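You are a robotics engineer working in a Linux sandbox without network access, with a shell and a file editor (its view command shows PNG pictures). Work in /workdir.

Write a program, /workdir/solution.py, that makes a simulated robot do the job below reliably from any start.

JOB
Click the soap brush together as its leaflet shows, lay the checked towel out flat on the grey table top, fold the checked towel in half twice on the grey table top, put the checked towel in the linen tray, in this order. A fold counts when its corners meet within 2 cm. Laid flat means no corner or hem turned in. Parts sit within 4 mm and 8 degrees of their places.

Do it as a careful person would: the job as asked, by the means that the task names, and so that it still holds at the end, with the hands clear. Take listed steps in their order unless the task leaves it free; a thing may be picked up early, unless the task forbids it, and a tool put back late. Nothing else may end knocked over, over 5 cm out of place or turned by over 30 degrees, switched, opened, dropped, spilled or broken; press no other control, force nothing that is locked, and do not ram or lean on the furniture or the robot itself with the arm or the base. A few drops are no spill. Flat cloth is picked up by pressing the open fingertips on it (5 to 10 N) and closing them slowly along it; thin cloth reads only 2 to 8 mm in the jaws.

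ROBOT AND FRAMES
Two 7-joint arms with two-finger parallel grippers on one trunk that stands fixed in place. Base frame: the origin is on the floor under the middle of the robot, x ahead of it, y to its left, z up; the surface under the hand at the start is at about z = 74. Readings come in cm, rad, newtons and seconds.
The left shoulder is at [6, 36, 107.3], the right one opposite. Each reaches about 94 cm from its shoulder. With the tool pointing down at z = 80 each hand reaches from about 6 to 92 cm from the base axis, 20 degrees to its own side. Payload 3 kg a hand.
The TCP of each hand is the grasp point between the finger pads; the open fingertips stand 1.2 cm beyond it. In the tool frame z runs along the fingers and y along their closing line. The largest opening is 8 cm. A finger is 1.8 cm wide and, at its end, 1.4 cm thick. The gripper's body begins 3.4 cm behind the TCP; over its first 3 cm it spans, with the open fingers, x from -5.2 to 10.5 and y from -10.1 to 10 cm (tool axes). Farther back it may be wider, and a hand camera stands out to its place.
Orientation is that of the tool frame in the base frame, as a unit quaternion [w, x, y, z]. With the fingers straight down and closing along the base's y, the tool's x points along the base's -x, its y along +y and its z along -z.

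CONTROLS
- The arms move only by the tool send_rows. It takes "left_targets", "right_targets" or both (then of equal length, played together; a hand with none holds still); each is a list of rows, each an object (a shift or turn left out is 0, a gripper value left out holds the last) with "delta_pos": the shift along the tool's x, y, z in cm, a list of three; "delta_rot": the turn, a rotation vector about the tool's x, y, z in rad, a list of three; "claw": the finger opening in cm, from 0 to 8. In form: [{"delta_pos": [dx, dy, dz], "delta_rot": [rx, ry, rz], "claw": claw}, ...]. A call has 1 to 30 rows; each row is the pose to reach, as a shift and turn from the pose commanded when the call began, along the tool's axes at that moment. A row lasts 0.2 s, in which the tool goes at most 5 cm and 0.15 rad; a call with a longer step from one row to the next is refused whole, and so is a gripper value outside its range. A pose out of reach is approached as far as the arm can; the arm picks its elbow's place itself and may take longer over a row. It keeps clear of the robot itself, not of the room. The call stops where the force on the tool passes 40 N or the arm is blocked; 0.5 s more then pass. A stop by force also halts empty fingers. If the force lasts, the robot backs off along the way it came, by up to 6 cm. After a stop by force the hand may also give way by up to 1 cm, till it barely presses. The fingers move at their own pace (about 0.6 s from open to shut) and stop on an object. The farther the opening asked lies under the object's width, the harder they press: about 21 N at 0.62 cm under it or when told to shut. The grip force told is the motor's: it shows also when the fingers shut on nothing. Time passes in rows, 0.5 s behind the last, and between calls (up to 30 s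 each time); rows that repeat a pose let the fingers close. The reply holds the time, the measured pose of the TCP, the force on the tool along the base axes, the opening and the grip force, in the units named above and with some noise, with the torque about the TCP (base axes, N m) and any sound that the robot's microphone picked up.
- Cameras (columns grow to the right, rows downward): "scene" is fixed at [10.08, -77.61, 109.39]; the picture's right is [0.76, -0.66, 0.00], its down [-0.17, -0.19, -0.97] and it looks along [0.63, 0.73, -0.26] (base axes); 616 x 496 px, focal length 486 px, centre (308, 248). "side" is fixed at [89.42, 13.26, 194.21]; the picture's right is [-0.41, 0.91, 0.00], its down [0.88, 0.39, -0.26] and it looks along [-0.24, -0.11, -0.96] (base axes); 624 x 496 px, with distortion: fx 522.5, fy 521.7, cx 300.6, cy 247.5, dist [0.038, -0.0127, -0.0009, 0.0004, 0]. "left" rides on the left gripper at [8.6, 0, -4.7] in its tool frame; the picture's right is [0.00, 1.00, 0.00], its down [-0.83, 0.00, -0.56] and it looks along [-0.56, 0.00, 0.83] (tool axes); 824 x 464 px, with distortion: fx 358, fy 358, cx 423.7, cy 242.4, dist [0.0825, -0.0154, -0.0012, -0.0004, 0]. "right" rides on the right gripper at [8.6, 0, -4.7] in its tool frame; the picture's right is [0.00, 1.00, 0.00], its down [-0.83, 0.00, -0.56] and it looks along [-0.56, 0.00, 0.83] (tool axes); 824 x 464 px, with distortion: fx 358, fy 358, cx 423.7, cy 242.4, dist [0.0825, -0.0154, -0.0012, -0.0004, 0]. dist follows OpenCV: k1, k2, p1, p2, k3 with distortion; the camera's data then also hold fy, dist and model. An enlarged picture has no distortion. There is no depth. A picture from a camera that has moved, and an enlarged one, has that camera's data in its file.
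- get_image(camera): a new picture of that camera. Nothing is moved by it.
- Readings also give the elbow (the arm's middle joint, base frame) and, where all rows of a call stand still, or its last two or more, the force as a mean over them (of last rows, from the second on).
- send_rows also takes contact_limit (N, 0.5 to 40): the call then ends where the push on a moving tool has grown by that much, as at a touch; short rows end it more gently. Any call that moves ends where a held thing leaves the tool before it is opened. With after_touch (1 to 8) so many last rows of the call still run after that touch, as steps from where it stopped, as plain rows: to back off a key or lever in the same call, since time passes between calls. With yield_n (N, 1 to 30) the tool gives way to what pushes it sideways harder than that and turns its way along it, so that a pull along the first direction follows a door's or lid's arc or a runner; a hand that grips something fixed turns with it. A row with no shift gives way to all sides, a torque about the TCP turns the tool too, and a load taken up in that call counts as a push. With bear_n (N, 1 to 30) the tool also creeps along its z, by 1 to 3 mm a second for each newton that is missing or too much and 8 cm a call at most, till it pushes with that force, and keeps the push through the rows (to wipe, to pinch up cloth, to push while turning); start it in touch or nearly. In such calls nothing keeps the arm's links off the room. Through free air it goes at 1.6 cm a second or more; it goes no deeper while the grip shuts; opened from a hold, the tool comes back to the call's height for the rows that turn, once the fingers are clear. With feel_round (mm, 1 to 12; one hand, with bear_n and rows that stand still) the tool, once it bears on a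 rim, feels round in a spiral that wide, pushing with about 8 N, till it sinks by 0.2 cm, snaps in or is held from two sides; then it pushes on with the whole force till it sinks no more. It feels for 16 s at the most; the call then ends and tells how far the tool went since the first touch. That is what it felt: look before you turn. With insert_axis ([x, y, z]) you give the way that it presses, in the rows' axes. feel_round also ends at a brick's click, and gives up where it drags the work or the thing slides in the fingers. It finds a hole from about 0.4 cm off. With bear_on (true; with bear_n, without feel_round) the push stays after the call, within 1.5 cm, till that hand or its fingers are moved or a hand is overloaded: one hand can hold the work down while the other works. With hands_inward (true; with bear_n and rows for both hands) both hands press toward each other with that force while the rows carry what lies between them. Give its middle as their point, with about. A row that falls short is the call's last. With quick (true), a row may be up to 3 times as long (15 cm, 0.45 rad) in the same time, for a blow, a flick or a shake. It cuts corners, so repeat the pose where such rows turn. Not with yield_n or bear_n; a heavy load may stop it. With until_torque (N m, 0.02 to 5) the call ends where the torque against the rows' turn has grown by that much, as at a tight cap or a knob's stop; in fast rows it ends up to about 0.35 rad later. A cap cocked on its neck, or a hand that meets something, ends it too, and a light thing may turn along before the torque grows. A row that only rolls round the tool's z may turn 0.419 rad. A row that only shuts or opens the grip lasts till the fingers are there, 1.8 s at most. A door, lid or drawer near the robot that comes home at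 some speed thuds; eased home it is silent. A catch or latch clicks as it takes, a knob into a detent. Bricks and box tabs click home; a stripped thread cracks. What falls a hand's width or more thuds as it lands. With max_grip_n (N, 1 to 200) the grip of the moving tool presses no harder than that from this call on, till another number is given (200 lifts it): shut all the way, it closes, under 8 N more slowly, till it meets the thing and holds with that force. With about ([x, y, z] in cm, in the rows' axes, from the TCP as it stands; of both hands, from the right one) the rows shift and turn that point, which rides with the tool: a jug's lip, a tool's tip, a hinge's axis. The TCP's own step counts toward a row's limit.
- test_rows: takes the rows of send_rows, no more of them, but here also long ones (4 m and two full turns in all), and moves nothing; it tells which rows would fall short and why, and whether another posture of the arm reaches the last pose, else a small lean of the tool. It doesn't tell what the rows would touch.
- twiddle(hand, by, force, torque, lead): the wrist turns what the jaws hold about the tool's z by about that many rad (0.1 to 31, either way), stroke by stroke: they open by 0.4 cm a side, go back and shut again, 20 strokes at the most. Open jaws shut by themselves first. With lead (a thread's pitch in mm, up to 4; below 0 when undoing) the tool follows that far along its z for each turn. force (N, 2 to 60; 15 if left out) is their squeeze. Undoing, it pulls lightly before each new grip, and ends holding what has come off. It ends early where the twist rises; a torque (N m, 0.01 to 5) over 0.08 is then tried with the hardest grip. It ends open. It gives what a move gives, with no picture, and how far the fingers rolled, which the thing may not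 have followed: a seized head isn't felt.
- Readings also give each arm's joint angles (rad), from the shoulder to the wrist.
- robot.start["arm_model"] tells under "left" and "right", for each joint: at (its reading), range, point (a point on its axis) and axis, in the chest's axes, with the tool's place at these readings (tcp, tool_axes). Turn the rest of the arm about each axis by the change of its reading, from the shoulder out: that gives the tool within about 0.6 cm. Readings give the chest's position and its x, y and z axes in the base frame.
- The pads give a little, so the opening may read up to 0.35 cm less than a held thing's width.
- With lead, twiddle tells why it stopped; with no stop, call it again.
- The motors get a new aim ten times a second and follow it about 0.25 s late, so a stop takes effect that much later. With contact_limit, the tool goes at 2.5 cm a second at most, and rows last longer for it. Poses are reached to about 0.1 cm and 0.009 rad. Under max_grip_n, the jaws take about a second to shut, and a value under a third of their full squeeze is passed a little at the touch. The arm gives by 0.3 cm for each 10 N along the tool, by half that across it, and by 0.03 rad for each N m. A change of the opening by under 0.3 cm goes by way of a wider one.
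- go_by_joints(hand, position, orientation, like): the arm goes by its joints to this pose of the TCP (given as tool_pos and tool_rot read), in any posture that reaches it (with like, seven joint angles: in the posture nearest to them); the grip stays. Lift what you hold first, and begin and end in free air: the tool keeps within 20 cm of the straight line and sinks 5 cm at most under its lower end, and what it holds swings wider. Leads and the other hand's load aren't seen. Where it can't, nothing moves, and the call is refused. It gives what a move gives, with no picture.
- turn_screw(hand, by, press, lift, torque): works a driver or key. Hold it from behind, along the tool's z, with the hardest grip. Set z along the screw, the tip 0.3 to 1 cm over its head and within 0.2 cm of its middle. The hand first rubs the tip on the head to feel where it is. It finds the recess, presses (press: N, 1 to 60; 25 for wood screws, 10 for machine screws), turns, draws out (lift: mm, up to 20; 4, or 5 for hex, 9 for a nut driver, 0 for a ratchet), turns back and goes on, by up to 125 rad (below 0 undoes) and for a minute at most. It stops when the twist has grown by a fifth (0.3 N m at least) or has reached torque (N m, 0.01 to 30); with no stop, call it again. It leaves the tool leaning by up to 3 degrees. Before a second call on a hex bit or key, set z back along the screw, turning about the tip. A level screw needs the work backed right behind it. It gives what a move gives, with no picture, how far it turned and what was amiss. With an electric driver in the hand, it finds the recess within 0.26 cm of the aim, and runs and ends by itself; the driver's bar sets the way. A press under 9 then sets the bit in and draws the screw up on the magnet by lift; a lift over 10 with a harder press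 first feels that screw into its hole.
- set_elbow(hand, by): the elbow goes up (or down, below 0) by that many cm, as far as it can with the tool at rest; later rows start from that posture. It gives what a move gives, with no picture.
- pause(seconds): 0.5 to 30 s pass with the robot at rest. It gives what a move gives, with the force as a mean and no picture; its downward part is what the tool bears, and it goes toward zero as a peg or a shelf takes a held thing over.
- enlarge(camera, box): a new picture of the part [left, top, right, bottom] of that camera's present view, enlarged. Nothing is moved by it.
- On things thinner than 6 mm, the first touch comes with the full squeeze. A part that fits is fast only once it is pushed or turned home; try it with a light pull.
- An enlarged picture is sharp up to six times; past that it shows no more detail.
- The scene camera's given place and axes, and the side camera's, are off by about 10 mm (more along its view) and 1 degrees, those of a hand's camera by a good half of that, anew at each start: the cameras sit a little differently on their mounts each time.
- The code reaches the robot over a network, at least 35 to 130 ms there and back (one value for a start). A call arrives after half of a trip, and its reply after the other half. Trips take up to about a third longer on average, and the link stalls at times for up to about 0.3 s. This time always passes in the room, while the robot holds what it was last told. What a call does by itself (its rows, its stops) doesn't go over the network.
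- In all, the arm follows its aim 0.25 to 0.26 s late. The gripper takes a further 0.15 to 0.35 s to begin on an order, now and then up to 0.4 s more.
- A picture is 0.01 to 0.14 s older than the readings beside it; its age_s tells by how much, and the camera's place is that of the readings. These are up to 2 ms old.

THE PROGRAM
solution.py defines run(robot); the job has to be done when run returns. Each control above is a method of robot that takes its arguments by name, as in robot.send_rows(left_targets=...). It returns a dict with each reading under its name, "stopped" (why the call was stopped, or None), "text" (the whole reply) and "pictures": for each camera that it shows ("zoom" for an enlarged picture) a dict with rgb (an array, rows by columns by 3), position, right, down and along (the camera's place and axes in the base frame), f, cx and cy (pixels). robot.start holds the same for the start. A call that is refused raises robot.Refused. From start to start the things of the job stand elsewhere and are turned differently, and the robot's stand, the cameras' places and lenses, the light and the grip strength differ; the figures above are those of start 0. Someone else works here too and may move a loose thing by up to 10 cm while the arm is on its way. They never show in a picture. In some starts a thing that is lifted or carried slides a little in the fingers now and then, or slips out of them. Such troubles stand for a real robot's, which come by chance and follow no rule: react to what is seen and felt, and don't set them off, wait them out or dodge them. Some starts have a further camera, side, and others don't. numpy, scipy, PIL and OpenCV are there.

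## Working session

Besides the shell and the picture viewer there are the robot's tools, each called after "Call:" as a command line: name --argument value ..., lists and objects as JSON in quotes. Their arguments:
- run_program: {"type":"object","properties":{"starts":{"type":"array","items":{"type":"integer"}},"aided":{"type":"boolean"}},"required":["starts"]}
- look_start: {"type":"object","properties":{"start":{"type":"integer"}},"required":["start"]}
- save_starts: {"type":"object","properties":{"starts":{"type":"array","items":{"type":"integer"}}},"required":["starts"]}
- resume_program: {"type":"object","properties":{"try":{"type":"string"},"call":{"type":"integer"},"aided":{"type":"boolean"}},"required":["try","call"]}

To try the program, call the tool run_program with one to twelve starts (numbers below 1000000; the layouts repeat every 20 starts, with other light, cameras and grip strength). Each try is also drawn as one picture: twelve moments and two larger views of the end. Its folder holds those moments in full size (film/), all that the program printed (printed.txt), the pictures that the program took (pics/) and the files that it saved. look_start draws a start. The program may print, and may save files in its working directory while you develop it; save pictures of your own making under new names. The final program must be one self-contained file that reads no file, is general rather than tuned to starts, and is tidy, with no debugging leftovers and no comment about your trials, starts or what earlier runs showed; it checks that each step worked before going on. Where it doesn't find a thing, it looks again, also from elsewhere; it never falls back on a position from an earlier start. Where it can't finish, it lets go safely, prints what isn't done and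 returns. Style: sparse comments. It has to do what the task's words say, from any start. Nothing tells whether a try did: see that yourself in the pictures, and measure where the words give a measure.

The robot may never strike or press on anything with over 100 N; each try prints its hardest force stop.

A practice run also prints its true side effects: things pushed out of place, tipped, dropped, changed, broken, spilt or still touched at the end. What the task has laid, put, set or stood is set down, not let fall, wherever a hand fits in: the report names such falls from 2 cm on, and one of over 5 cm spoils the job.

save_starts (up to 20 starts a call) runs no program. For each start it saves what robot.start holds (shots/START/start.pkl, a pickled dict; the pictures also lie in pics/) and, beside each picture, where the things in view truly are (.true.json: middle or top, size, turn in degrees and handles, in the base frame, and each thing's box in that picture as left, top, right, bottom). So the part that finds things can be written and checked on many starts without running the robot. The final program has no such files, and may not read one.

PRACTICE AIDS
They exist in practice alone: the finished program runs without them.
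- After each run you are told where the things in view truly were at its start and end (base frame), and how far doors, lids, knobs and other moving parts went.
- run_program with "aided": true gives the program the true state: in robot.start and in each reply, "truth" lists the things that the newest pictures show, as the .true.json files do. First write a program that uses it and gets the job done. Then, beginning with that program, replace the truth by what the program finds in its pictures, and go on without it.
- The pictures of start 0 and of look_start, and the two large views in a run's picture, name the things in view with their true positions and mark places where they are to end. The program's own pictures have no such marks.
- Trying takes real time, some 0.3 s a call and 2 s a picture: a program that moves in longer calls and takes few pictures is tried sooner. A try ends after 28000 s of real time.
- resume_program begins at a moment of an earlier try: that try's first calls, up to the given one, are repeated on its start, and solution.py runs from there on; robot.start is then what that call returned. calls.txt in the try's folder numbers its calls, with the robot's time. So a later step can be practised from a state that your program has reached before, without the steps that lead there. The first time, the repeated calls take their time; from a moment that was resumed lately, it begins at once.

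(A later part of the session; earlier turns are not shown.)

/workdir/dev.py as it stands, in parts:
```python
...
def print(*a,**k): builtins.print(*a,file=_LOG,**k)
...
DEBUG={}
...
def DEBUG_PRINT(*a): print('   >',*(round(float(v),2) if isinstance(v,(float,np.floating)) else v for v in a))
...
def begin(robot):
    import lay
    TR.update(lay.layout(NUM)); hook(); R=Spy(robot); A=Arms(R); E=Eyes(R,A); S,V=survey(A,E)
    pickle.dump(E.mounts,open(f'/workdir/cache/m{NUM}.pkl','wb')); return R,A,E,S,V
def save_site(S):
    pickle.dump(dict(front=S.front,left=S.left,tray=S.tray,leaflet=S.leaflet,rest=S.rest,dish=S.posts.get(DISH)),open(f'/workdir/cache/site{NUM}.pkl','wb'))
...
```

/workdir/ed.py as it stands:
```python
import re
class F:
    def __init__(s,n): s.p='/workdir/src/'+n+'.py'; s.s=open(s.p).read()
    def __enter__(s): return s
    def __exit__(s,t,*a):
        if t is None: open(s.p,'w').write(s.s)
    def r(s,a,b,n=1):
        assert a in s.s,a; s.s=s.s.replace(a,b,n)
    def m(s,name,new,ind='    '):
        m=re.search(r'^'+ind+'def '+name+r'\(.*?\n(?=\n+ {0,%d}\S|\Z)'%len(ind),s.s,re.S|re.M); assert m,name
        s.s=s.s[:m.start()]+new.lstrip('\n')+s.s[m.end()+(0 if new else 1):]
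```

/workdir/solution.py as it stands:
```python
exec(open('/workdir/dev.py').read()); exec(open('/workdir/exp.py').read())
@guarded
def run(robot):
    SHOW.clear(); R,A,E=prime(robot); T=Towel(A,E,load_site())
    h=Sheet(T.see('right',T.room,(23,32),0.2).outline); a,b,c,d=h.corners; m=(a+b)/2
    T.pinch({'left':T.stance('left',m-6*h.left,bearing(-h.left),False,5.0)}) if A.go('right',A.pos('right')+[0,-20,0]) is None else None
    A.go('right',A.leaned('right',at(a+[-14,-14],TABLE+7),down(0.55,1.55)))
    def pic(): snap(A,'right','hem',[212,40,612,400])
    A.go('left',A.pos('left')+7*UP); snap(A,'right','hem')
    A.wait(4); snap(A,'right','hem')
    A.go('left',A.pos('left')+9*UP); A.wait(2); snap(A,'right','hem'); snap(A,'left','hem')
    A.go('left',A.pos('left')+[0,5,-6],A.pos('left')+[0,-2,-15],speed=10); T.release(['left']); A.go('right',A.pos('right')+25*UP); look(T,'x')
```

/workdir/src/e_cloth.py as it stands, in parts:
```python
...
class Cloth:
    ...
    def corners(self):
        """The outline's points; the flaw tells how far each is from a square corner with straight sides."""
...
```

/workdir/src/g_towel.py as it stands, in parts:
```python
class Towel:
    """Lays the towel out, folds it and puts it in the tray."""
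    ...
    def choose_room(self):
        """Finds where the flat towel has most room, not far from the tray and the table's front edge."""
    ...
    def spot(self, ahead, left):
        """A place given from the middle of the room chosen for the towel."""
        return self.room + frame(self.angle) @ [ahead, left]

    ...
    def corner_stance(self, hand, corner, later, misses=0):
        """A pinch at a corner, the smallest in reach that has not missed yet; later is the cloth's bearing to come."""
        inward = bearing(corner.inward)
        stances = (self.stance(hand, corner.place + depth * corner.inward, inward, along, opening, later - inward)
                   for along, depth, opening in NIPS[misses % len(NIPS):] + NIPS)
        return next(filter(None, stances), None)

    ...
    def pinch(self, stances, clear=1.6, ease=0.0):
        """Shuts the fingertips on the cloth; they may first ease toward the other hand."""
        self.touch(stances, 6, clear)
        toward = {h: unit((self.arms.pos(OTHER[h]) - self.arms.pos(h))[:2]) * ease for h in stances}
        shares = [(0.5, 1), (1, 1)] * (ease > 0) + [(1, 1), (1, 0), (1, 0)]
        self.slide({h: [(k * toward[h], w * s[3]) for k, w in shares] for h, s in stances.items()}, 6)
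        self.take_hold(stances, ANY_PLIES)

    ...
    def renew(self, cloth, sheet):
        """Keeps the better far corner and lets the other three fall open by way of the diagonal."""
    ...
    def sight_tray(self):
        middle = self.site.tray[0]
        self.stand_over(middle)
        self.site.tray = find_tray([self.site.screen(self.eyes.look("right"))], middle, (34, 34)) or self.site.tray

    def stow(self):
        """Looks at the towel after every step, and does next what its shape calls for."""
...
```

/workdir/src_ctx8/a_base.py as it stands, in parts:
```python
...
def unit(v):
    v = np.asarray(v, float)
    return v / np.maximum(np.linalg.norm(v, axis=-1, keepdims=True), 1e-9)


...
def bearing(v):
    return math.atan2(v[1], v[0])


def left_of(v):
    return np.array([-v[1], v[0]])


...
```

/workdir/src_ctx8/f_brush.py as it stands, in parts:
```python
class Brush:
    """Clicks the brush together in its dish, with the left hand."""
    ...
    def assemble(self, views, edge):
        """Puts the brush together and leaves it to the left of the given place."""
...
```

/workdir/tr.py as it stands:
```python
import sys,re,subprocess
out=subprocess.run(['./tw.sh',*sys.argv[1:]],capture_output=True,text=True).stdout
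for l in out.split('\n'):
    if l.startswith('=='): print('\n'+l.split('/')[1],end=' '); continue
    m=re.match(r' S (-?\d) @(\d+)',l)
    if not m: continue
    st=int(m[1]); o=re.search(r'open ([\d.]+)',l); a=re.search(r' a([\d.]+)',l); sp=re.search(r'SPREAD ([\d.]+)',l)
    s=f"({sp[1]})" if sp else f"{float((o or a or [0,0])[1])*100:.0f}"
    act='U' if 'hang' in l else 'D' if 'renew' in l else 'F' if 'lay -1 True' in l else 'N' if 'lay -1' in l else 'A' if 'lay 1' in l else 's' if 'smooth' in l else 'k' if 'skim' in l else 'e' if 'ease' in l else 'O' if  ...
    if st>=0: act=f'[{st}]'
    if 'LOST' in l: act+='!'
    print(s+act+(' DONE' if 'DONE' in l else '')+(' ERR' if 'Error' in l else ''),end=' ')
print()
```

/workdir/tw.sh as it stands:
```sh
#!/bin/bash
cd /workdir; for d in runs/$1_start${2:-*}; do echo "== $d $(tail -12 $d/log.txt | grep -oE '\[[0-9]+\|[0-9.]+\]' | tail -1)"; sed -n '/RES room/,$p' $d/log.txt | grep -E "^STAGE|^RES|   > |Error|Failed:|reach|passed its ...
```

View /workdir/v/a.jpg

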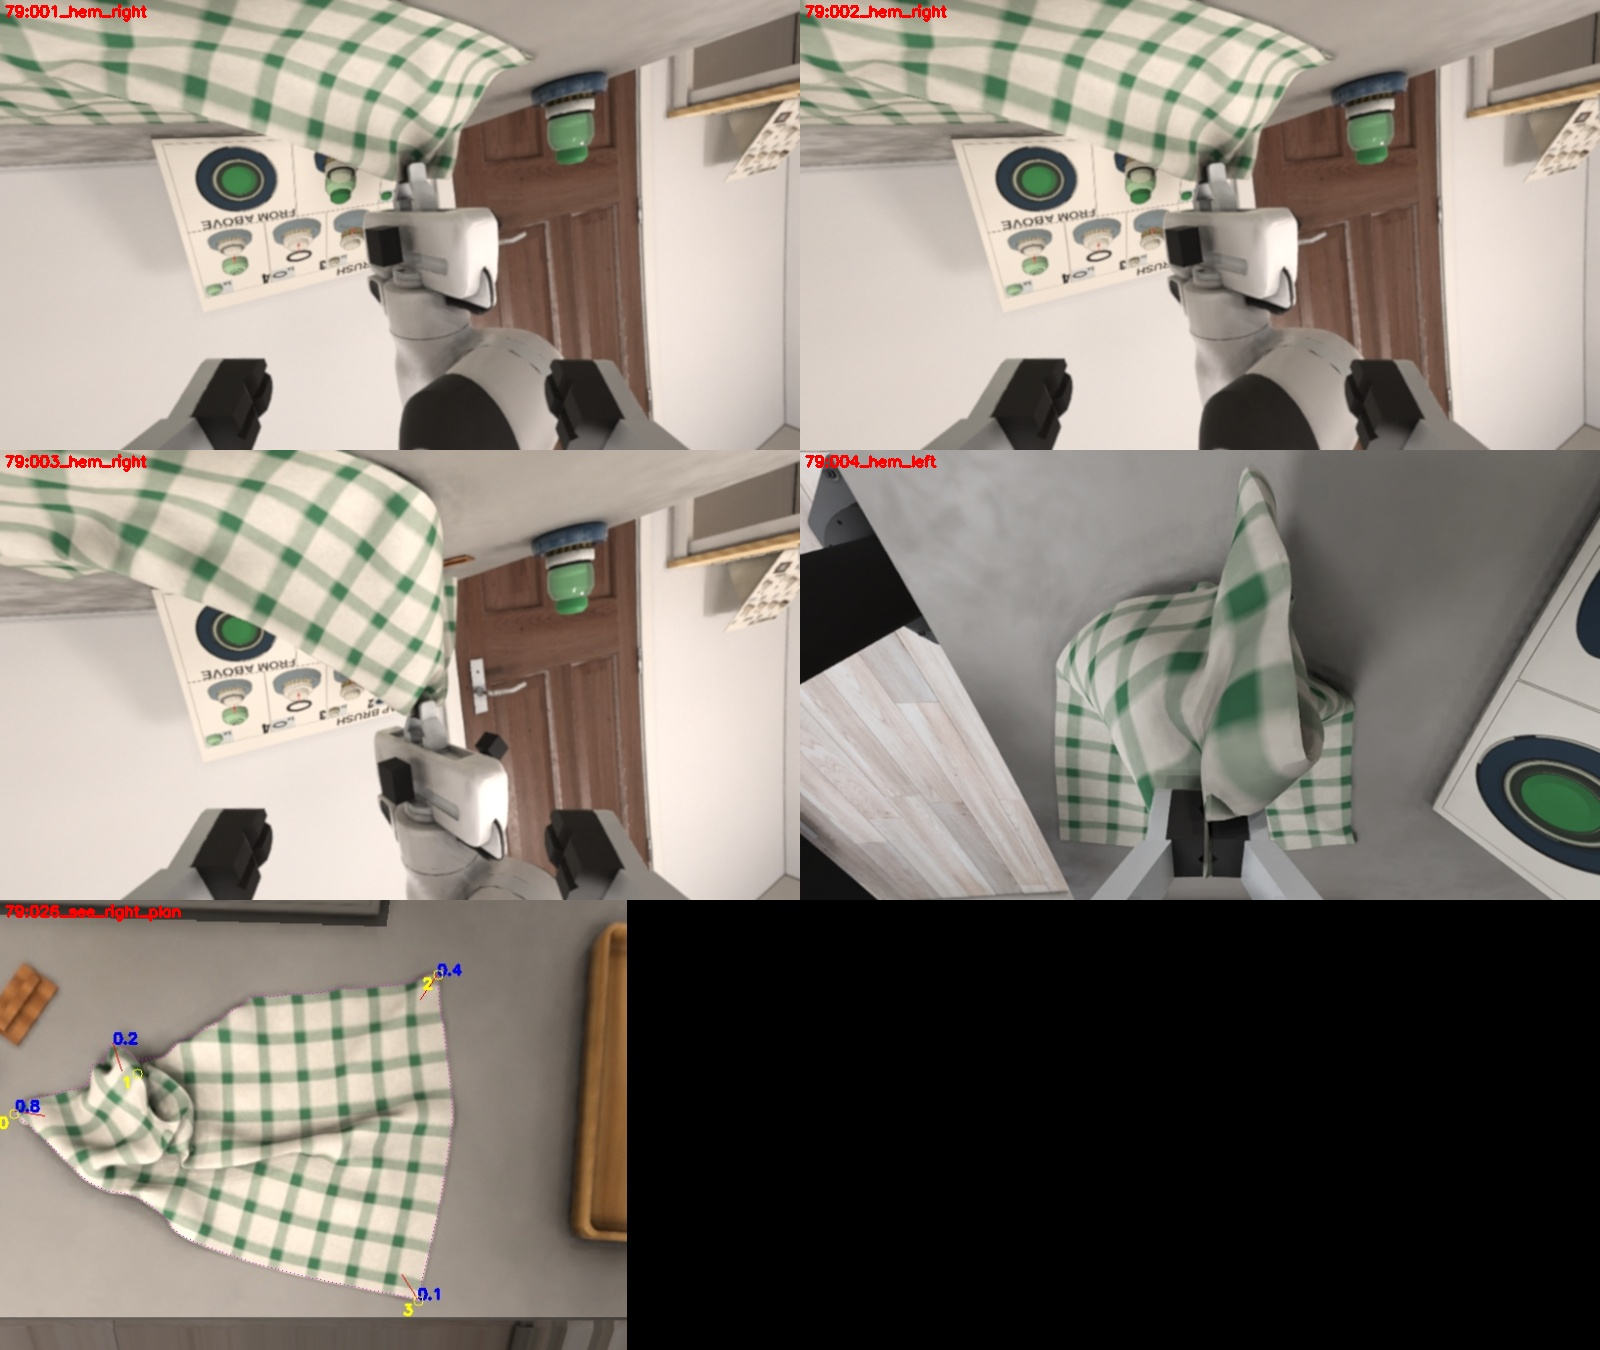

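```bash
cd /workdir && cat > e1.py <<'EOF'
from ed import F
with F('g_towel') as f:
    f.r("def lay(self, way):", "def lay(self, way, flip=False):")
    f.r("slant, span = -way * math.pi / 4", "slant, span = 0 if flip else -way * math.pi / 4")
    f.m('relay', '''
    def relay(self, cloth, way, flip=False):
        """Lays the towel out anew by the ends of its near (-1) or far (1) hem, if that lies open."""
        for pair in itertools.permutations((c for c in cloth.corners() if c.flaw < 0.6), 2):
            hem = pair[0].place - pair[1].place
            beyond = -way * (cloth.outline - pair[0].place) @ left_of(unit(hem))
            if LONG - 2 - 3 * flip < np.linalg.norm(hem) < LONG + 2 and hem[1] > 33 and beyond.max() < 3:
                stances = {h: self.corner_stance(h, c, bearing(c.inward), self.misses) for h, c in zip(HANDS, pair)}
                if all(stances.values()):
                    DEBUG_PRINT("lay", way, flip)
                    self.pinch(stances, ease=1.6)
                    self.lay(1 if flip else way, flip)
                    return True
        return False
''')
    f.r('''            if not (wide and (DEBUG["coin"]() and self.relay(cloth) or self.renew(cloth, sheet))):''',
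        '''            cures = [lambda: self.relay(cloth, -self.laid), lambda: self.renew(cloth, sheet),
                     lambda: sheet.lengths.max() < LONG - 1.8 and self.relay(cloth, -1, True)]
            random.shuffle(cures)
            if not (wide and any(cure() for cure in cures)):''')
    f.r("self.laid = self.relays = self.strokes","self.laid = 1\n        self.relays = self.strokes")
    f.r("self.relays < 7","self.relays < 5")
EOF
python3 e1.py; cat > loop.py <<'EOF'
exec(open('/workdir/dev.py').read())
@guarded
def run(robot):
    SHOW.clear(); R,A,E,S,V=begin(robot); B=Brush(A,E,S); T=Towel(A,E,S); DEBUG.update(limit=3000,loop=True)
    B.assemble(V,T.spot(0,LONG/2)); save_site(S); print('RES calls',R.n); SHOW.add('towel')
    T.sight_tray(); T.choose_room(); print('RES room',T.room.round())
    T.stow(); print('RES DONE')
EOF
cp loop.py solution.py; python3 -c "exec(open('dev.py').read())"; df -h . | tail -1
```

```text
/dev/vda        252G  7.6G   74G  10% /
```

Call:
run_program --starts '[80,81,84,85,87,88,91,93,95,96,97,98]' --aided true

```text
start 80: the program ran to its end; ended at 1576 s after 695 calls; force stops 1, the hardest at 40 N; side effects: none; picture: runs/102_start80/film.png
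truly, at the start (base frame, cm): brush dish middle [67.5, 29.7, 75.0], turned 58.0 degrees; bristle head middle [55.7, 48.4, 76.1], turned 150.0 degrees; brush seal middle [65.6, 45.6, 74.9], turned -81.0 degrees; soap chamber middle [46.5, 46.3, 76.2], turned 35.0 degrees; push top middle [47.4, 16.8, 74.9], turned 119.0 degrees; checked towel middle [63.9, 3.9, 75.8], its own corners [[53.0, 9.6, 74.1], [64.1, 10.3, 74.2], [66.4, 9.8, 74.1], [68.1, -10.3, 74.1]], 23% lying open; grey table top top [72.7, 5.2, 74.0], turned -90.0 degrees; linen tray top [72.1, -29.3, 74.6], turned -92.0 degrees; linen tray middle [72.1, -29.3, 75.4], turned -92.0 degrees; ring rest middle [65.6, 45.6, 74.3], turned -81.0 degrees
truly, at the end (base frame, cm): brush dish middle [55.9, 48.1, 75.0], turned 58.0 degrees; bristle head middle [55.9, 48.0, 76.9], turned 154.0 degrees; brush seal middle [55.9, 48.0, 77.9], turned -79.0 degrees; soap chamber middle [55.9, 48.0, 80.4], turned 35.0 degrees; push top middle [55.9, 48.0, 82.9], turned 116.0 degrees; checked towel middle [60.2, 7.4, 74.2], its own corners [[74.9, 32.2, 74.1], [43.9, 28.5, 74.1], [45.3, -17.4, 74.1], [74.1, -10.6, 74.1]], 94% lying open; grey table top top [72.7, 5.2, 74.0], turned -90.0 degrees; linen tray top [72.1, -29.3, 74.6], turned -92.0 degrees; ring rest middle [65.6, 45.6, 74.3], turned -81.0 degrees

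start 81: the program ran to its end; ended at 1565 s after 702 calls; force stops 0; side effects: check towel on the floor; picture: runs/102_start81/film.png
truly, at the start (base frame, cm): brush dish middle [69.2, 8.1, 75.0], turned 172.0 degrees; bristle head middle [53.7, 17.1, 76.1], turned 58.0 degrees; brush seal middle [66.5, 25.2, 74.9], turned -61.0 degrees; soap chamber middle [55.8, 32.3, 76.2], turned 100.0 degrees; push top middle [77.5, 17.3, 74.9], turned -159.0 degrees; checked towel middle [64.2, -15.6, 75.9], its own corners [[57.5, -6.3, 74.1], [67.0, -11.5, 74.1], [70.7, -12.6, 74.1], [56.0, -28.0, 74.1]], 22% lying open; grey table top top [77.8, -9.8, 74.0], turned -90.0 degrees; linen tray top [71.9, -42.3, 74.6], turned -99.0 degrees; ring rest middle [66.5, 25.2, 74.3], turned -61.0 degrees; linen tray middle [71.9, -42.3, 75.4], turned -99.0 degrees; soap brush leaflet middle [93.1, 1.0, 87.3], turned -93.0 degrees
truly, at the end (base frame, cm): brush dish middle [65.2, 33.4, 75.0], turned 174.0 degrees; bristle head middle [65.3, 33.5, 76.9], turned 59.0 degrees; brush seal middle [65.3, 33.5, 77.9], turned -49.0 degrees; soap chamber middle [65.3, 33.5, 80.4], turned 101.0 degrees; push top middle [65.3, 33.5, 82.9], turned -174.0 degrees; checked towel middle [60.4, 47.4, 3.6], its own corners [[65.4, 57.7, 0.1], [54.2, 69.6, 0.9], [60.9, 37.5, 2.0], [54.6, 31.6, 9.6]], 30% lying open; grey table top top [77.8, -9.8, 74.0], turned -90.0 degrees; linen tray top [71.9, -42.3, 74.6], turned -99.0 degrees; ring rest middle [66.8, 26.9, 74.3], turned -74.0 degrees

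start 84: the program ran to its end; ended at 1479 s after 678 calls; force stops 1, the hardest at 40 N; side effects: none; picture: runs/102_start84/film.png
truly, at the start (base frame, cm): brush dish middle [63.4, 21.5, 75.0], turned 88.0 degrees; bristle head middle [53.5, 21.7, 76.1], turned -37.0 degrees; brush seal middle [78.5, 33.4, 74.9], turned -71.0 degrees; soap chamber middle [78.4, 17.1, 76.2], turned 43.0 degrees; push top middle [54.0, 32.2, 74.9], turned -134.0 degrees; checked towel middle [63.7, -10.8, 75.8], its own corners [[57.9, 0.2, 74.1], [67.0, -5.0, 74.1], [70.3, -6.8, 74.5], [52.8, -26.2, 74.3]], 25% lying open; grey table top top [77.7, -4.8, 74.0], turned -90.0 degrees; linen tray top [78.8, -36.9, 74.6], turned -101.0 degrees; linen tray middle [78.8, -36.9, 75.4], turned -101.0 degrees; ring rest middle [78.5, 33.4, 74.3], turned -71.0 degrees
truly, at the end (base frame, cm): brush dish middle [65.5, 38.1, 75.0], turned 90.0 degrees; bristle head middle [65.6, 38.1, 76.9], turned -37.0 degrees; brush seal middle [65.6, 38.1, 77.9], turned -70.0 degrees; soap chamber middle [65.6, 38.1, 80.4], turned 43.0 degrees; push top middle [65.6, 38.1, 82.9], turned -134.0 degrees; checked towel middle [66.8, -1.7, 74.2], its own corners [[52.3, -26.6, 74.1], [83.5, -22.7, 74.1], [82.5, 22.8, 74.1], [49.6, 20.4, 75.5]], 97% lying open; grey table top top [77.7, -4.8, 74.0], turned -90.0 degrees; linen tray top [78.8, -36.9, 74.6], turned -101.0 degrees

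start 85: the program ran to its end; ended at 1330 s after 600 calls; force stops 1, the hardest at 40 N; side effects: none; picture: runs/102_start85/film.png
truly, at the start (base frame, cm): brush dish middle [61.5, 17.7, 75.0], turned 159.0 degrees; bristle head middle [50.2, 21.5, 76.1], turned 52.0 degrees; brush seal middle [67.0, 28.6, 74.9], turned -81.0 degrees; soap chamber middle [55.0, 32.7, 76.2], turned 15.0 degrees; push top middle [47.0, 30.4, 74.9], turned 92.0 degrees; checked towel middle [62.7, -11.6, 75.9], its own corners [[57.5, -0.4, 74.1], [66.8, -5.5, 74.1], [69.7, -9.0, 75.5], [54.5, -26.4, 74.1]], 26% lying open; grey table top top [67.8, -9.8, 74.0], turned -90.0 degrees; linen tray top [59.5, -42.8, 74.6], turned -85.0 degrees; ring rest middle [67.0, 28.6, 74.3], turned -81.0 degrees; linen tray middle [59.5, -42.8, 75.4], turned -85.0 degrees; soap brush leaflet middle [85.5, 11.1, 87.3], turned -86.0 degrees
truly, at the end (base frame, cm): brush dish middle [55.9, 33.1, 75.0], turned 159.0 degrees; bristle head middle [56.0, 33.0, 76.9], turned 52.0 degrees; brush seal middle [56.0, 32.9, 77.9], turned -95.0 degrees; soap chamber middle [56.0, 33.0, 80.4], turned 14.0 degrees; push top middle [56.0, 33.0, 82.9], turned 93.0 degrees; checked towel middle [53.0, -7.1, 74.5], its own corners [[41.9, -15.1, 76.0], [42.2, -14.6, 75.6], [39.2, -13.3, 74.7], [44.0, -13.4, 74.1]], 27% lying open; grey table top top [67.8, -9.8, 74.0], turned -90.0 degrees; linen tray top [59.5, -42.8, 74.6], turned -85.0 degrees; ring rest middle [67.0, 28.6, 74.3], turned -80.0 degrees; soap brush leaflet middle [85.5, 11.1, 87.3], turned -86.0 degrees

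start 87: the program ran to its end; ended at 1757 s after 778 calls; force stops 2, the hardest at 40 N; side effects: none; picture: runs/102_start87/film.png
truly, at the start (base frame, cm): brush dish middle [74.1, 18.9, 75.0], turned -115.0 degrees; bristle head middle [67.2, 31.6, 76.1], turned 54.0 degrees; brush seal middle [69.2, 41.2, 74.9], turned -70.0 degrees; soap chamber middle [56.0, 25.5, 76.2], turned 154.0 degrees; push top middle [46.1, 40.2, 74.9], turned -130.0 degrees; checked towel middle [67.2, -0.8, 75.9], its own corners [[64.6, 11.1, 74.1], [71.6, 3.0, 74.2], [73.4, 2.3, 74.1], [58.5, -7.0, 74.1]], 21% lying open; grey table top top [72.7, 0.2, 74.0], turned -90.0 degrees; linen tray top [62.2, -29.9, 74.6], turned -85.0 degrees; linen tray middle [62.2, -29.9, 75.4], turned -85.0 degrees; ring rest middle [69.2, 41.2, 74.3], turned -70.0 degrees
truly, at the end (base frame, cm): brush dish middle [59.2, 43.2, 75.0], turned -121.0 degrees; bristle head middle [59.2, 43.1, 76.9], turned 51.0 degrees; brush seal middle [59.2, 43.1, 77.9], turned -71.0 degrees; soap chamber middle [59.2, 43.1, 80.4], turned 153.0 degrees; push top middle [59.2, 43.1, 82.9], turned -131.0 degrees; checked towel middle [69.3, 8.9, 74.6], its own corners [[56.5, 32.4, 74.7], [76.0, 29.2, 74.1], [76.6, -14.4, 74.5], [62.6, -12.0, 74.1]], 58% lying open; grey table top top [72.7, 0.2, 74.0], turned -90.0 degrees; linen tray top [62.2, -30.0, 74.6], turned -85.0 degrees; ring rest middle [69.2, 41.1, 74.3], turned -70.0 degrees

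start 88: the program ran to its end; ended at 1658 s after 725 calls; force stops 5, the hardest at 40 N; side effects: none; picture: runs/102_start88/film.png
truly, at the start (base frame, cm): brush dish middle [65.0, 16.3, 75.0], turned -173.0 degrees; bristle head middle [55.5, 31.2, 76.1], turned 173.0 degrees; brush seal middle [83.1, 37.0, 74.9], turned -96.0 degrees; soap chamber middle [71.4, 28.0, 76.2], turned -146.0 degrees; push top middle [53.7, 21.5, 74.9], turned -106.0 degrees; checked towel middle [58.3, -7.6, 75.9], its own corners [[54.9, 4.6, 74.1], [62.6, -3.0, 74.1], [63.2, -3.8, 76.8], [49.7, -16.5, 74.1]], 24% lying open; grey table top top [72.8, -4.8, 74.0], turned -90.0 degrees; linen tray top [64.3, -34.9, 74.6], turned -82.0 degrees; linen tray middle [64.3, -34.9, 75.4], turned -82.0 degrees
truly, at the end (base frame, cm): brush dish middle [59.6, 38.2, 75.0], turned -170.0 degrees; bristle head middle [59.6, 38.2, 76.9], turned 173.0 degrees; brush seal middle [59.6, 38.2, 77.9], turned -7.0 degrees; soap chamber middle [59.6, 38.2, 80.4], turned -158.0 degrees; push top middle [59.6, 38.2, 82.9], turned -107.0 degrees; checked towel middle [63.5, 9.2, 74.2], its own corners [[79.4, -14.3, 75.4], [48.5, -12.0, 74.1], [47.1, 33.3, 74.7], [76.2, 28.2, 74.1]], 95% lying open; grey table top top [72.8, -4.8, 74.0], turned -90.0 degrees; linen tray top [64.3, -34.9, 74.6], turned -82.0 degrees
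truly, parts that move: door lever turns from 0 (shut) to 40 (open) degrees: -0 at the start, -0 to -0 on the way, -0 at the end

start 91: the program ran to its end; ended at 1475 s after 660 calls; force stops 1, the hardest at 40 N; side effects: none; picture: runs/102_start91/film.png
truly, at the start (base frame, cm): brush dish middle [62.4, 49.7, 75.0], turned 35.0 degrees; bristle head middle [50.2, 36.5, 76.1], turned -31.0 degrees; brush seal middle [81.9, 43.9, 74.9], turned -75.0 degrees; soap chamber middle [62.7, 24.0, 76.2], turned -55.0 degrees; push top middle [58.0, 32.4, 74.9], turned 65.0 degrees; checked towel middle [64.7, 3.2, 75.9], its own corners [[60.0, 15.0, 74.1], [68.7, 9.0, 74.1], [71.5, 7.4, 74.1], [55.9, -5.2, 74.1]], 22% lying open; grey table top top [77.7, 5.2, 74.0], turned -90.0 degrees; linen tray top [72.5, -24.0, 74.6], turned -93.0 degrees; ring rest middle [81.9, 43.9, 74.3], turned -75.0 degrees
truly, at the end (base frame, cm): brush dish middle [65.5, 48.6, 75.0], turned 36.0 degrees; bristle head middle [65.4, 48.7, 76.9], turned -28.0 degrees; brush seal middle [65.4, 48.7, 77.9], turned -73.0 degrees; soap chamber middle [65.4, 48.7, 80.4], turned -57.0 degrees; push top middle [65.4, 48.7, 82.9], turned 65.0 degrees; checked towel middle [66.2, 12.9, 74.3], its own corners [[48.2, 34.8, 74.3], [80.3, 34.0, 75.6], [82.0, -8.2, 74.2], [53.3, -5.6, 74.8]], 87% lying open; grey table top top [77.7, 5.2, 74.0], turned -90.0 degrees; linen tray top [72.5, -24.0, 74.6], turned -93.0 degrees

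start 93: the program ran to its end; ended at 1540 s after 715 calls; force stops 4, the hardest at 40 N; side effects: none; picture: runs/102_start93/film.png
truly, at the start (base frame, cm): brush dish middle [72.5, 10.5, 75.0], turned 166.0 degrees; bristle head middle [57.8, 26.5, 76.1], turned 105.0 degrees; brush seal middle [70.1, 29.9, 74.9], turned -86.0 degrees; soap chamber middle [55.2, 14.9, 76.2], turned 111.0 degrees; push top middle [72.6, 22.2, 74.9], turned -84.0 degrees; checked towel middle [66.5, -9.0, 75.9], its own corners [[59.8, 0.8, 74.1], [69.3, -4.4, 74.2], [73.1, -6.2, 74.8], [59.3, -23.0, 74.1]], 24% lying open; grey table top top [72.8, -9.8, 74.0], turned -90.0 degrees; linen tray top [72.3, -42.4, 74.6], turned -93.0 degrees; linen tray middle [72.3, -42.4, 75.4], turned -93.0 degrees; ring rest middle [70.1, 29.9, 74.3], turned -86.0 degrees
truly, at the end (base frame, cm): brush dish middle [60.5, 33.3, 75.0], turned 160.0 degrees; bristle head middle [60.6, 33.2, 76.9], turned 103.0 degrees; brush seal middle [60.5, 33.1, 77.9], turned -81.0 degrees; soap chamber middle [60.6, 33.2, 80.4], turned 113.0 degrees; push top middle [60.6, 33.2, 82.9], turned -14.0 degrees; checked towel middle [61.8, -2.0, 74.4], its own corners [[50.7, 22.7, 74.1], [72.4, 18.0, 74.4], [76.3, -25.8, 75.5], [44.6, -23.4, 74.8]], 84% lying open; grey table top top [72.8, -9.8, 74.0], turned -90.0 degrees; linen tray top [72.3, -42.4, 74.6], turned -93.0 degrees; ring rest middle [70.1, 29.9, 74.3], turned -86.0 degrees

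start 95: the program ran to its end; ended at 1552 s after 702 calls; force stops 3, the hardest at 40 N; side effects: none; picture: runs/102_start95/film.png
truly, at the start (base frame, cm): brush dish middle [60.9, 15.5, 75.0], turned -157.0 degrees; bristle head middle [49.3, 25.2, 76.1], turned 86.0 degrees; brush seal middle [59.8, 30.5, 74.9], turned -100.0 degrees; soap chamber middle [70.2, 27.8, 76.2], turned 66.0 degrees; push top middle [47.9, 35.1, 74.9], turned 42.0 degrees; checked towel middle [57.9, -9.4, 75.7], its own corners [[52.3, 1.6, 74.1], [60.8, -4.2, 74.1], [63.6, -3.5, 74.1], [50.3, -20.5, 74.4]], 24% lying open; grey table top top [72.7, -4.8, 74.0], turned -90.0 degrees; linen tray top [73.7, -39.0, 74.6], turned -87.0 degrees; ring rest middle [59.8, 30.5, 74.3], turned -100.0 degrees; linen tray middle [73.7, -39.0, 75.4], turned -87.0 degrees; soap brush leaflet middle [90.6, 9.6, 87.3], turned -84.0 degrees
truly, at the end (base frame, cm): brush dish middle [60.8, 38.3, 75.0], turned -154.0 degrees; bristle head middle [60.7, 38.3, 76.9], turned 87.0 degrees; brush seal middle [60.7, 38.3, 77.9], turned -53.0 degrees; soap chamber middle [60.7, 38.3, 80.4], turned 65.0 degrees; push top middle [60.7, 38.3, 82.9], turned 42.0 degrees; checked towel middle [59.9, -2.3, 74.2], its own corners [[76.1, 18.6, 74.1], [43.7, 20.4, 74.1], [44.9, -27.1, 74.1], [77.2, -23.1, 74.4]], 93% lying open; grey table top top [72.7, -4.8, 74.0], turned -90.0 degrees; linen tray top [73.7, -39.0, 74.6], turned -87.0 degrees; ring rest middle [59.7, 30.3, 74.3], turned -99.0 degrees

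start 96: the program ran to its end; ended at 1802 s after 846 calls; force stops 0; side effects: none; picture: runs/102_start96/film.png
truly, at the start (base frame, cm): brush dish middle [70.4, 36.5, 75.0], turned -102.0 degrees; bristle head middle [57.2, 30.4, 76.1], turned -48.0 degrees; brush seal middle [81.8, 43.0, 74.9], turned -111.0 degrees; soap chamber middle [70.4, 25.1, 76.2], turned 56.0 degrees; push top middle [51.4, 44.2, 74.9], turned -26.0 degrees; checked towel middle [67.7, -0.6, 75.9], its own corners [[59.9, 7.8, 74.1], [69.4, 3.6, 74.1], [71.4, 5.4, 74.1], [60.2, -8.5, 75.6]], 21% lying open; grey table top top [77.7, 5.2, 74.0], turned -90.0 degrees; linen tray top [69.7, -29.5, 74.6], turned -95.0 degrees; linen tray middle [69.7, -29.5, 75.4], turned -95.0 degrees
truly, at the end (base frame, cm): brush dish middle [66.0, 48.4, 75.0], turned -107.0 degrees; bristle head middle [65.8, 48.4, 76.9], turned -46.0 degrees; brush seal middle [65.8, 48.4, 77.9], turned -115.0 degrees; soap chamber middle [65.8, 48.4, 80.4], turned 10.0 degrees; push top middle [65.8, 48.4, 82.9], turned -26.0 degrees; checked towel middle [64.6, 10.0, 74.3], its own corners [[80.9, -13.0, 74.1], [49.1, -9.5, 74.2], [49.9, 33.8, 74.8], [80.6, 31.8, 74.2]], 91% lying open; grey table top top [77.7, 5.2, 74.0], turned -90.0 degrees; linen tray top [69.7, -29.5, 74.6], turned -95.0 degrees

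start 97: the program ran to its end; ended at 1473 s after 651 calls; force stops 3, the hardest at 40 N; side effects: none; picture: runs/102_start97/film.png
truly, at the start (base frame, cm): brush dish middle [73.2, 23.5, 75.0], turned -95.0 degrees; bristle head middle [54.5, 17.8, 76.1], turned 143.0 degrees; brush seal middle [85.6, 38.4, 74.9], turned -89.0 degrees; soap chamber middle [59.7, 34.0, 76.2], turned 148.0 degrees; push top middle [66.3, 13.4, 74.9], turned -175.0 degrees; checked towel middle [64.7, -4.4, 76.1], its own corners [[61.7, 7.0, 74.1], [68.6, -0.7, 74.2], [70.2, -0.5, 74.6], [58.1, -3.2, 74.7]], 20% lying open; grey table top top [77.8, -4.8, 74.0], turned -90.0 degrees; linen tray top [67.7, -40.3, 74.6], turned -91.0 degrees; linen tray middle [67.7, -40.3, 75.4], turned -91.0 degrees
truly, at the end (base frame, cm): brush dish middle [65.5, 38.3, 75.0], turned -97.0 degrees; bristle head middle [65.5, 38.1, 76.9], turned 144.0 degrees; brush seal middle [65.5, 38.1, 77.9], turned -43.0 degrees; soap chamber middle [65.5, 38.1, 80.4], turned 147.0 degrees; push top middle [65.5, 38.1, 82.9], turned 162.0 degrees; checked towel middle [64.0, -0.5, 74.3], its own corners [[48.9, 23.0, 74.1], [78.5, 20.2, 75.3], [80.7, -23.6, 76.0], [48.8, -23.4, 74.1]], 92% lying open; grey table top top [77.8, -4.8, 74.0], turned -90.0 degrees; linen tray top [67.6, -41.1, 74.6], turned -89.0 degrees

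start 98: the program ran to its end; ended at 1513 s after 691 calls; force stops 1, the hardest at 40 N; side effects: none; picture: runs/102_start98/film.png
truly, at the start (base frame, cm): brush dish middle [52.1, 2.8, 75.0], turned -83.0 degrees; bristle head middle [59.0, 19.9, 76.1], turned 75.0 degrees; brush seal middle [71.7, 26.4, 74.9], turned -64.0 degrees; soap chamber middle [63.2, 30.1, 76.2], turned -175.0 degrees; push top middle [66.4, 6.6, 74.9], turned -170.0 degrees; checked towel middle [63.3, -15.4, 75.9], its own corners [[59.7, -3.3, 74.1], [68.0, -9.9, 74.1], [67.4, -11.2, 74.4], [53.1, -27.9, 74.1]], 22% lying open; grey table top top [72.8, -14.8, 74.0], turned -90.0 degrees; linen tray top [73.7, -50.2, 74.6], turned -87.0 degrees; ring rest middle [71.7, 26.4, 74.3], turned -64.0 degrees; linen tray middle [73.7, -50.2, 75.4], turned -87.0 degrees
truly, at the end (base frame, cm): brush dish middle [60.4, 28.3, 75.0], turned -80.0 degrees; bristle head middle [60.6, 28.4, 76.9], turned 75.0 degrees; brush seal middle [60.5, 28.4, 77.9], turned -75.0 degrees; soap chamber middle [60.6, 28.4, 80.4], turned -176.0 degrees; push top middle [60.6, 28.4, 82.9], turned -147.0 degrees; checked towel middle [60.0, -11.4, 74.2], its own corners [[76.2, -34.3, 76.0], [44.7, -34.5, 74.1], [44.7, 12.4, 74.9], [77.5, 11.0, 74.2]], 94% lying open; grey table top top [72.8, -14.8, 74.0], turned -90.0 degrees; linen tray top [73.8, -50.7, 74.6], turned -88.0 degrees; ring rest middle [71.7, 26.3, 74.3], turned -64.0 degrees; soap brush leaflet middle [91.8, 1.6, 87.3], turned -93.0 degrees
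truly, parts that move: door lever turns from 0 (shut) to 40 (open) degrees: -0 at the start, -0 to -0 on the way, -0 at the end
```

```bash
cd /workdir && python3 tr.py 102; ./tw.sh 102 | grep -A1 "fold -" | grep -v "^--" | sed -E 's/.*(PAIRS.*)/\1/; s/^ S (-?[0-9]) (@[0-9]+) (mid[^]]*\])?([^;]*);.*/    => \1 \2 \4/' | cut -c1-150
```

```text
102_start80  23U 96s 100[0] 50[1] 30U 44U 91s 97s 97[0] 51[1] (3.9)U 91s 95s 98[0] 50[1] (1.0)[2] 41U 61U! 19U 94? 
102_start81  22U 96[0] 49[1] (5.0)U 38?! 16U 91k 95N 96k 97D! 94D! 94D 89k 94U 43U 47U 48U 54U! 25U! 12U! 
102_start84  25U 95s 98[0] 51[1] (1.1)U 56?! 56?! 56U 92s 97[0] 50[1] (1.5)[2] 81D 90k 92s 96s 97N 96s 98k 99[0] 50[1] (2.3)U 94s 98k 98D 94s 97k 97D 93k 97? 
102_start85  26U 94s 98k 98N 94k 100s 99D 88F 82D 92k 98[0] 50[1] (4.2)U 85N 93k 94s 98[0] 50[1] (3.8)[2] 31U 94s 98[0] 50[1] (4.8)? 
102_start87  21U! 21?! 22U 95s 99[0] 51[1] 27U 56U 83D 92s 96s 96[0] 51[1] (3.7)U 84D 92s 96s 97N 93s 97s 99D 87F 83U 94s 95[0] 49[1] (3.7)U 58? 
102_start88  24U 93s 97k 98U 94s 97k 99U 94s 98k 98U 88D 92k 98U 93k 98D 93k 97U 91k 95D! 93D! 92D 89D! 89?! 90k 95D 91k 97U 92k 95? 
102_start91  22U 49U 52U 94s 97k 97N 94k 98D 92k 92N! 92F! 92U 90D! 91D! 90N 79D 91k 95U 92s 97k 97U 90s 95k 96s 95D 87? 
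102_start93  24U 96s 98k 99[0] 50[1] (6.2)U 90k 92s 98[0] 50[1] (4.0)U 92s 96[0] 51[1] (3.6)U 81D 86N! 86D 94s 97k 98[0] 51[1] 28U! 56U 75D 84? 
102_start95  24U 43U 49U 44?! 44?! 45U! 29U 94s 97[0] 50[1] (3.8)U 92s 96k 97[0] 50[1] (4.2)U 93s 96[0] 51[1] (1.2)[2] 93? 
102_start96  21U 94k 97s 98N 97k 97D 95k 93N! 93D! 92U! 19U 66U 91k 91N 96k 98D 93s 97k 98D! 95D 89s 96k 94?! 95s 97N! 95D! 96D 93k 95s 97D! 93U 50U 81U! 38?! 38U 91? 
102_start97  20U! 59U 90s 93s 94k 89U 59?! 44U 94s 97[0] 50[1] (5.0)U 94k 97[0] 51[1] (5.0)U 85D 95[0] 51?! 50U 92? 
102_start98  22U 95[0] 51[1] (0.9)[2]! 59U 88k 88s 92s 93D 93k 93s 93N 90k 97D 62U 93s 97[0] 50[1] (1.6)[2] 88N 93k 95D 95k 95D 85N! 84U 94? 
PAIRS [-0.2 0.2] [-0.3 0.2];fold -0.7 5 3.5 0.6;shut 1.12;held 1.12;
    => -1 @186 open 0.3
PAIRS [-0.2 0.4] [-0.3 -0.2];fold -0.7 5 3.5 0.6;shut 0.32;held 0.32;
    => -1 @338  L[25.7 25.2] W[16.8 17 ] r0.7 b0.9 a0.276 open 0.27 SPREAD 3.9 [ 1.9 0.7 -1.7 -1 ]
PAIRS [-0.1 0.4] [-0.3 0.1];fold -0.7 5 3.5 0.6;shut 0.41;held 0.42;
    => 2 @438  L[24 24] W[17 16.9] r0.5 b0.4 a0.263 open 0.25 SPREAD 1.0 [ 0.1 -0.1 -0 0.1]
PAIRS [0.2 0.2] [-0.1 0.1];fold -0.7 5 3.5 0.6;shut 0.48;held 0.48;
    => -1 @174  L[25.6 25.3] W[18.2 17.1] r2.7 b3.4 a0.279 open 0.28 SPREAD 5.0 [-0.7 -1.1 -0.9 2.7]
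PAIRS [0.2 0 ] [-0.4 -0.1];fold -0.7 5 3.5 0.6;shut 0.41;held 0.41;
    => -1 @176  L[24.2 23.8] W[17.1 16.9] r1.1 b1.3 a0.261 open 0.25 SPREAD 1.1 [-0.3 -0.4 0.4 0.3]
PAIRS [-0.1 0 ] [0 0.7];fold -0.7 5 3.5 0.6;shut 0.44;held 0.41;
    => 2 @384  L[24.1 24.1] W[16.7 17.2] r0.4 b0.6 a0.262 open 0.26 SPREAD 1.5 [ 0.5 0 -0.6 0 ]
PAIRS [0.4 0.8] [0.1 1 ];fold -0.7 5 3.5 0.6;shut 0.32;held 0.32;
    => -1 @532  L[24.5 24.9] W[16.6 16.8] r0.7 b0.9 a0.264 open 0.26 SPREAD 2.3 [ 1 -0.6 -1 0.7]
PAIRS [0.1 0.4] [-0.2 3.4];fold -0.7 5 3.5 0.6;shut 0.33;held 0.33;
    => -1 @291  L[24.4 25 ] W[16.6 16.8] r0.8 b0.9 a0.265 open 0.26 SPREAD 4.2 [ 0.4 -1.5 -1.5 2.5]
PAIRS [0.4 0 ] [-1.1 -2.1];fold -0.7 5 3.5 0.6;shut 0.39;held 0.39;
    => 2 @412  L[23.8 23.6] W[16.9 17.1] r0.6 b0.8 a0.259 open 0.25 SPREAD 3.8 [-0.6 -0.7 -0 1.4]
PAIRS [ 0.5 -0.2] [-1 -2.6];fold -0.7 5 3.5 0.6;shut 0.33;held 0.33;
    => -1 @600  L[25.8 24.5] W[17 16.9] r1.3 b1.8 a0.271 open 0.27 SPREAD 4.8 [-0.1 -0.4 2.6 -2.2]
PAIRS [0 0.2] [-0.1 -0.4];fold -0.7 5 3.5 0.6;shut 1.02;held 1.02;
    => -1 @259 open 0.27
PAIRS [-0.6 3.2] [-0.1 0.2];fold -0.7 5 3.5 0.6;shut 0.94;held 0.31;
    => -1 @455  L[25.1 25.3] W[17.1 16.8] r1.0 b1.3 a0.274 open 0.26 SPREAD 3.7 [ 2.6 -1.1 -1 -0.5]
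PAIRS [-0.2 3.9] [-0.5 2.3];fold -0.7 5 3.5 0.6;shut 0.34;held 0.34;
    => -1 @689  L[25.1 24.6] W[17 16.8] r1.0 b1.4 a0.266 open 0.26 SPREAD 3.7 [ 0.1 -1.2 1.6 -0.5]
PAIRS [-0.2 0.8] [-0.3 0.3];fold -0.7 5 3.5 0.6;shut 0.31;held 0.32;
    => -1 @215  L[25.4 25.7] W[15.9 16.9] r2.1 b2.6 a0.262 open 0.25 SPREAD 6.2 [-2.2 -0.3 1.5 1 ]
PAIRS [ 0.1 -0.6] [ 0.4 -0.9];fold -0.7 5 3.5 0.6;shut 0.96;held 0.86;
    => -1 @300  L[25.2 25.3] W[16.3 16.8] r0.5 b0.7 a0.266 open 0.26 SPREAD 4.0 [ 1.2 1.2 -1.6 -0.9]
PAIRS [-0.2 0.8] [-0.3 0.6];fold -0.7 5 3.5 0.6;shut 0.59;held 0.27;
    => -1 @418  L[25.7 25.3] W[16.8 16.9] r0.5 b0.7 a0.277 open 0.28 SPREAD 3.6 [ 2 0.5 -1.5 -1.1]
PAIRS [-0.3 0.4] [-0.5 0.5];fold -0.7 5 3.5 0.6;shut 1.23;held 1.17;
PAIRS [ 1.2 -2.1] [ 0.4 -2.3];l 0.32;hang l 48.25;c[ -6 -14] 0.48;595 slide<pinch 40N;r 0.28;hang r 44.05;c[ 2 15] 1.04;l 0.38;hang l 40.3;c[-10 -16] 
PAIRS [ 0.2 -0.5] [ 0.3 -0.7];fold -0.7 5 3.5 0.6;shut 0.33;held 0.34;
    => -1 @399  L[25.5 25.1] W[16.8 16.7] r0.5 b0.7 a0.273 open 0.27 SPREAD 3.8 [-1.6 -1.1 2 0.7]
PAIRS [ 0.7 -0.5] [ 0.3 -0.7];fold -0.7 5 3.5 0.6;shut 0.32;held 0.33;
    => -1 @517  L[25.5 25 ] W[16.9 16.8] r0.7 b1.0 a0.272 open 0.27 SPREAD 4.2 [-1.6 -1.1 2 0.8]
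PAIRS [0.3 0.1] [ 0.3 -0.3];fold -0.7 5 3.5 0.6;shut 0.44;held 0.44;
    => 2 @611  L[23.9 23.9] W[16.8 16.7] r0.5 b0.5 a0.259 open 0.26 SPREAD 1.2 [-0.1 0.1 0.1 -0 ]
PAIRS [0 0.3] [0.3 1.2];fold -0.7 5 3.5 0.6;shut 0.59;held 0.59;
    => -1 @419  L[26.1 25.4] W[16.6 16.7] r1.9 b2.1 a0.270 open 0.27 SPREAD 5.0 [-1.3 -0.4 3 -1.3]
PAIRS [1.3 2 ] [0.3 0.6];fold -0.7 5 3.5 0.6;shut 0.47;held 0.47;
    => -1 @505  L[26.2 25.6] W[16.6 16.7] r1.8 b2.0 a0.271 open 0.26 SPREAD 5.0 [-1.2 -1.3 3.3 -0.8]
PAIRS [0.1 0.5] [ 0 -0.1];fold -0.7 5 3.5 0.6;shut 0.42;held 0.41;
    => 2 @172  L[24 23.7] W[17.4 17 ] r0.9 b0.7 a0.263 open 0.26 SPREAD 0.9 [ 0 -0.2 0.1 0.1]
PAIRS [0.1 0.1] [ 0.2 -0.2];fold -0.7 5 3.5 0.6;shut 0.44;held 0.44;
    => 2 @474  L[24.2 24 ] W[16.8 16.8] r0.4 b0.5 a0.261 open 0.26 SPREAD 1.6 [ 0.2 0.1 0.1 -0.3]
```

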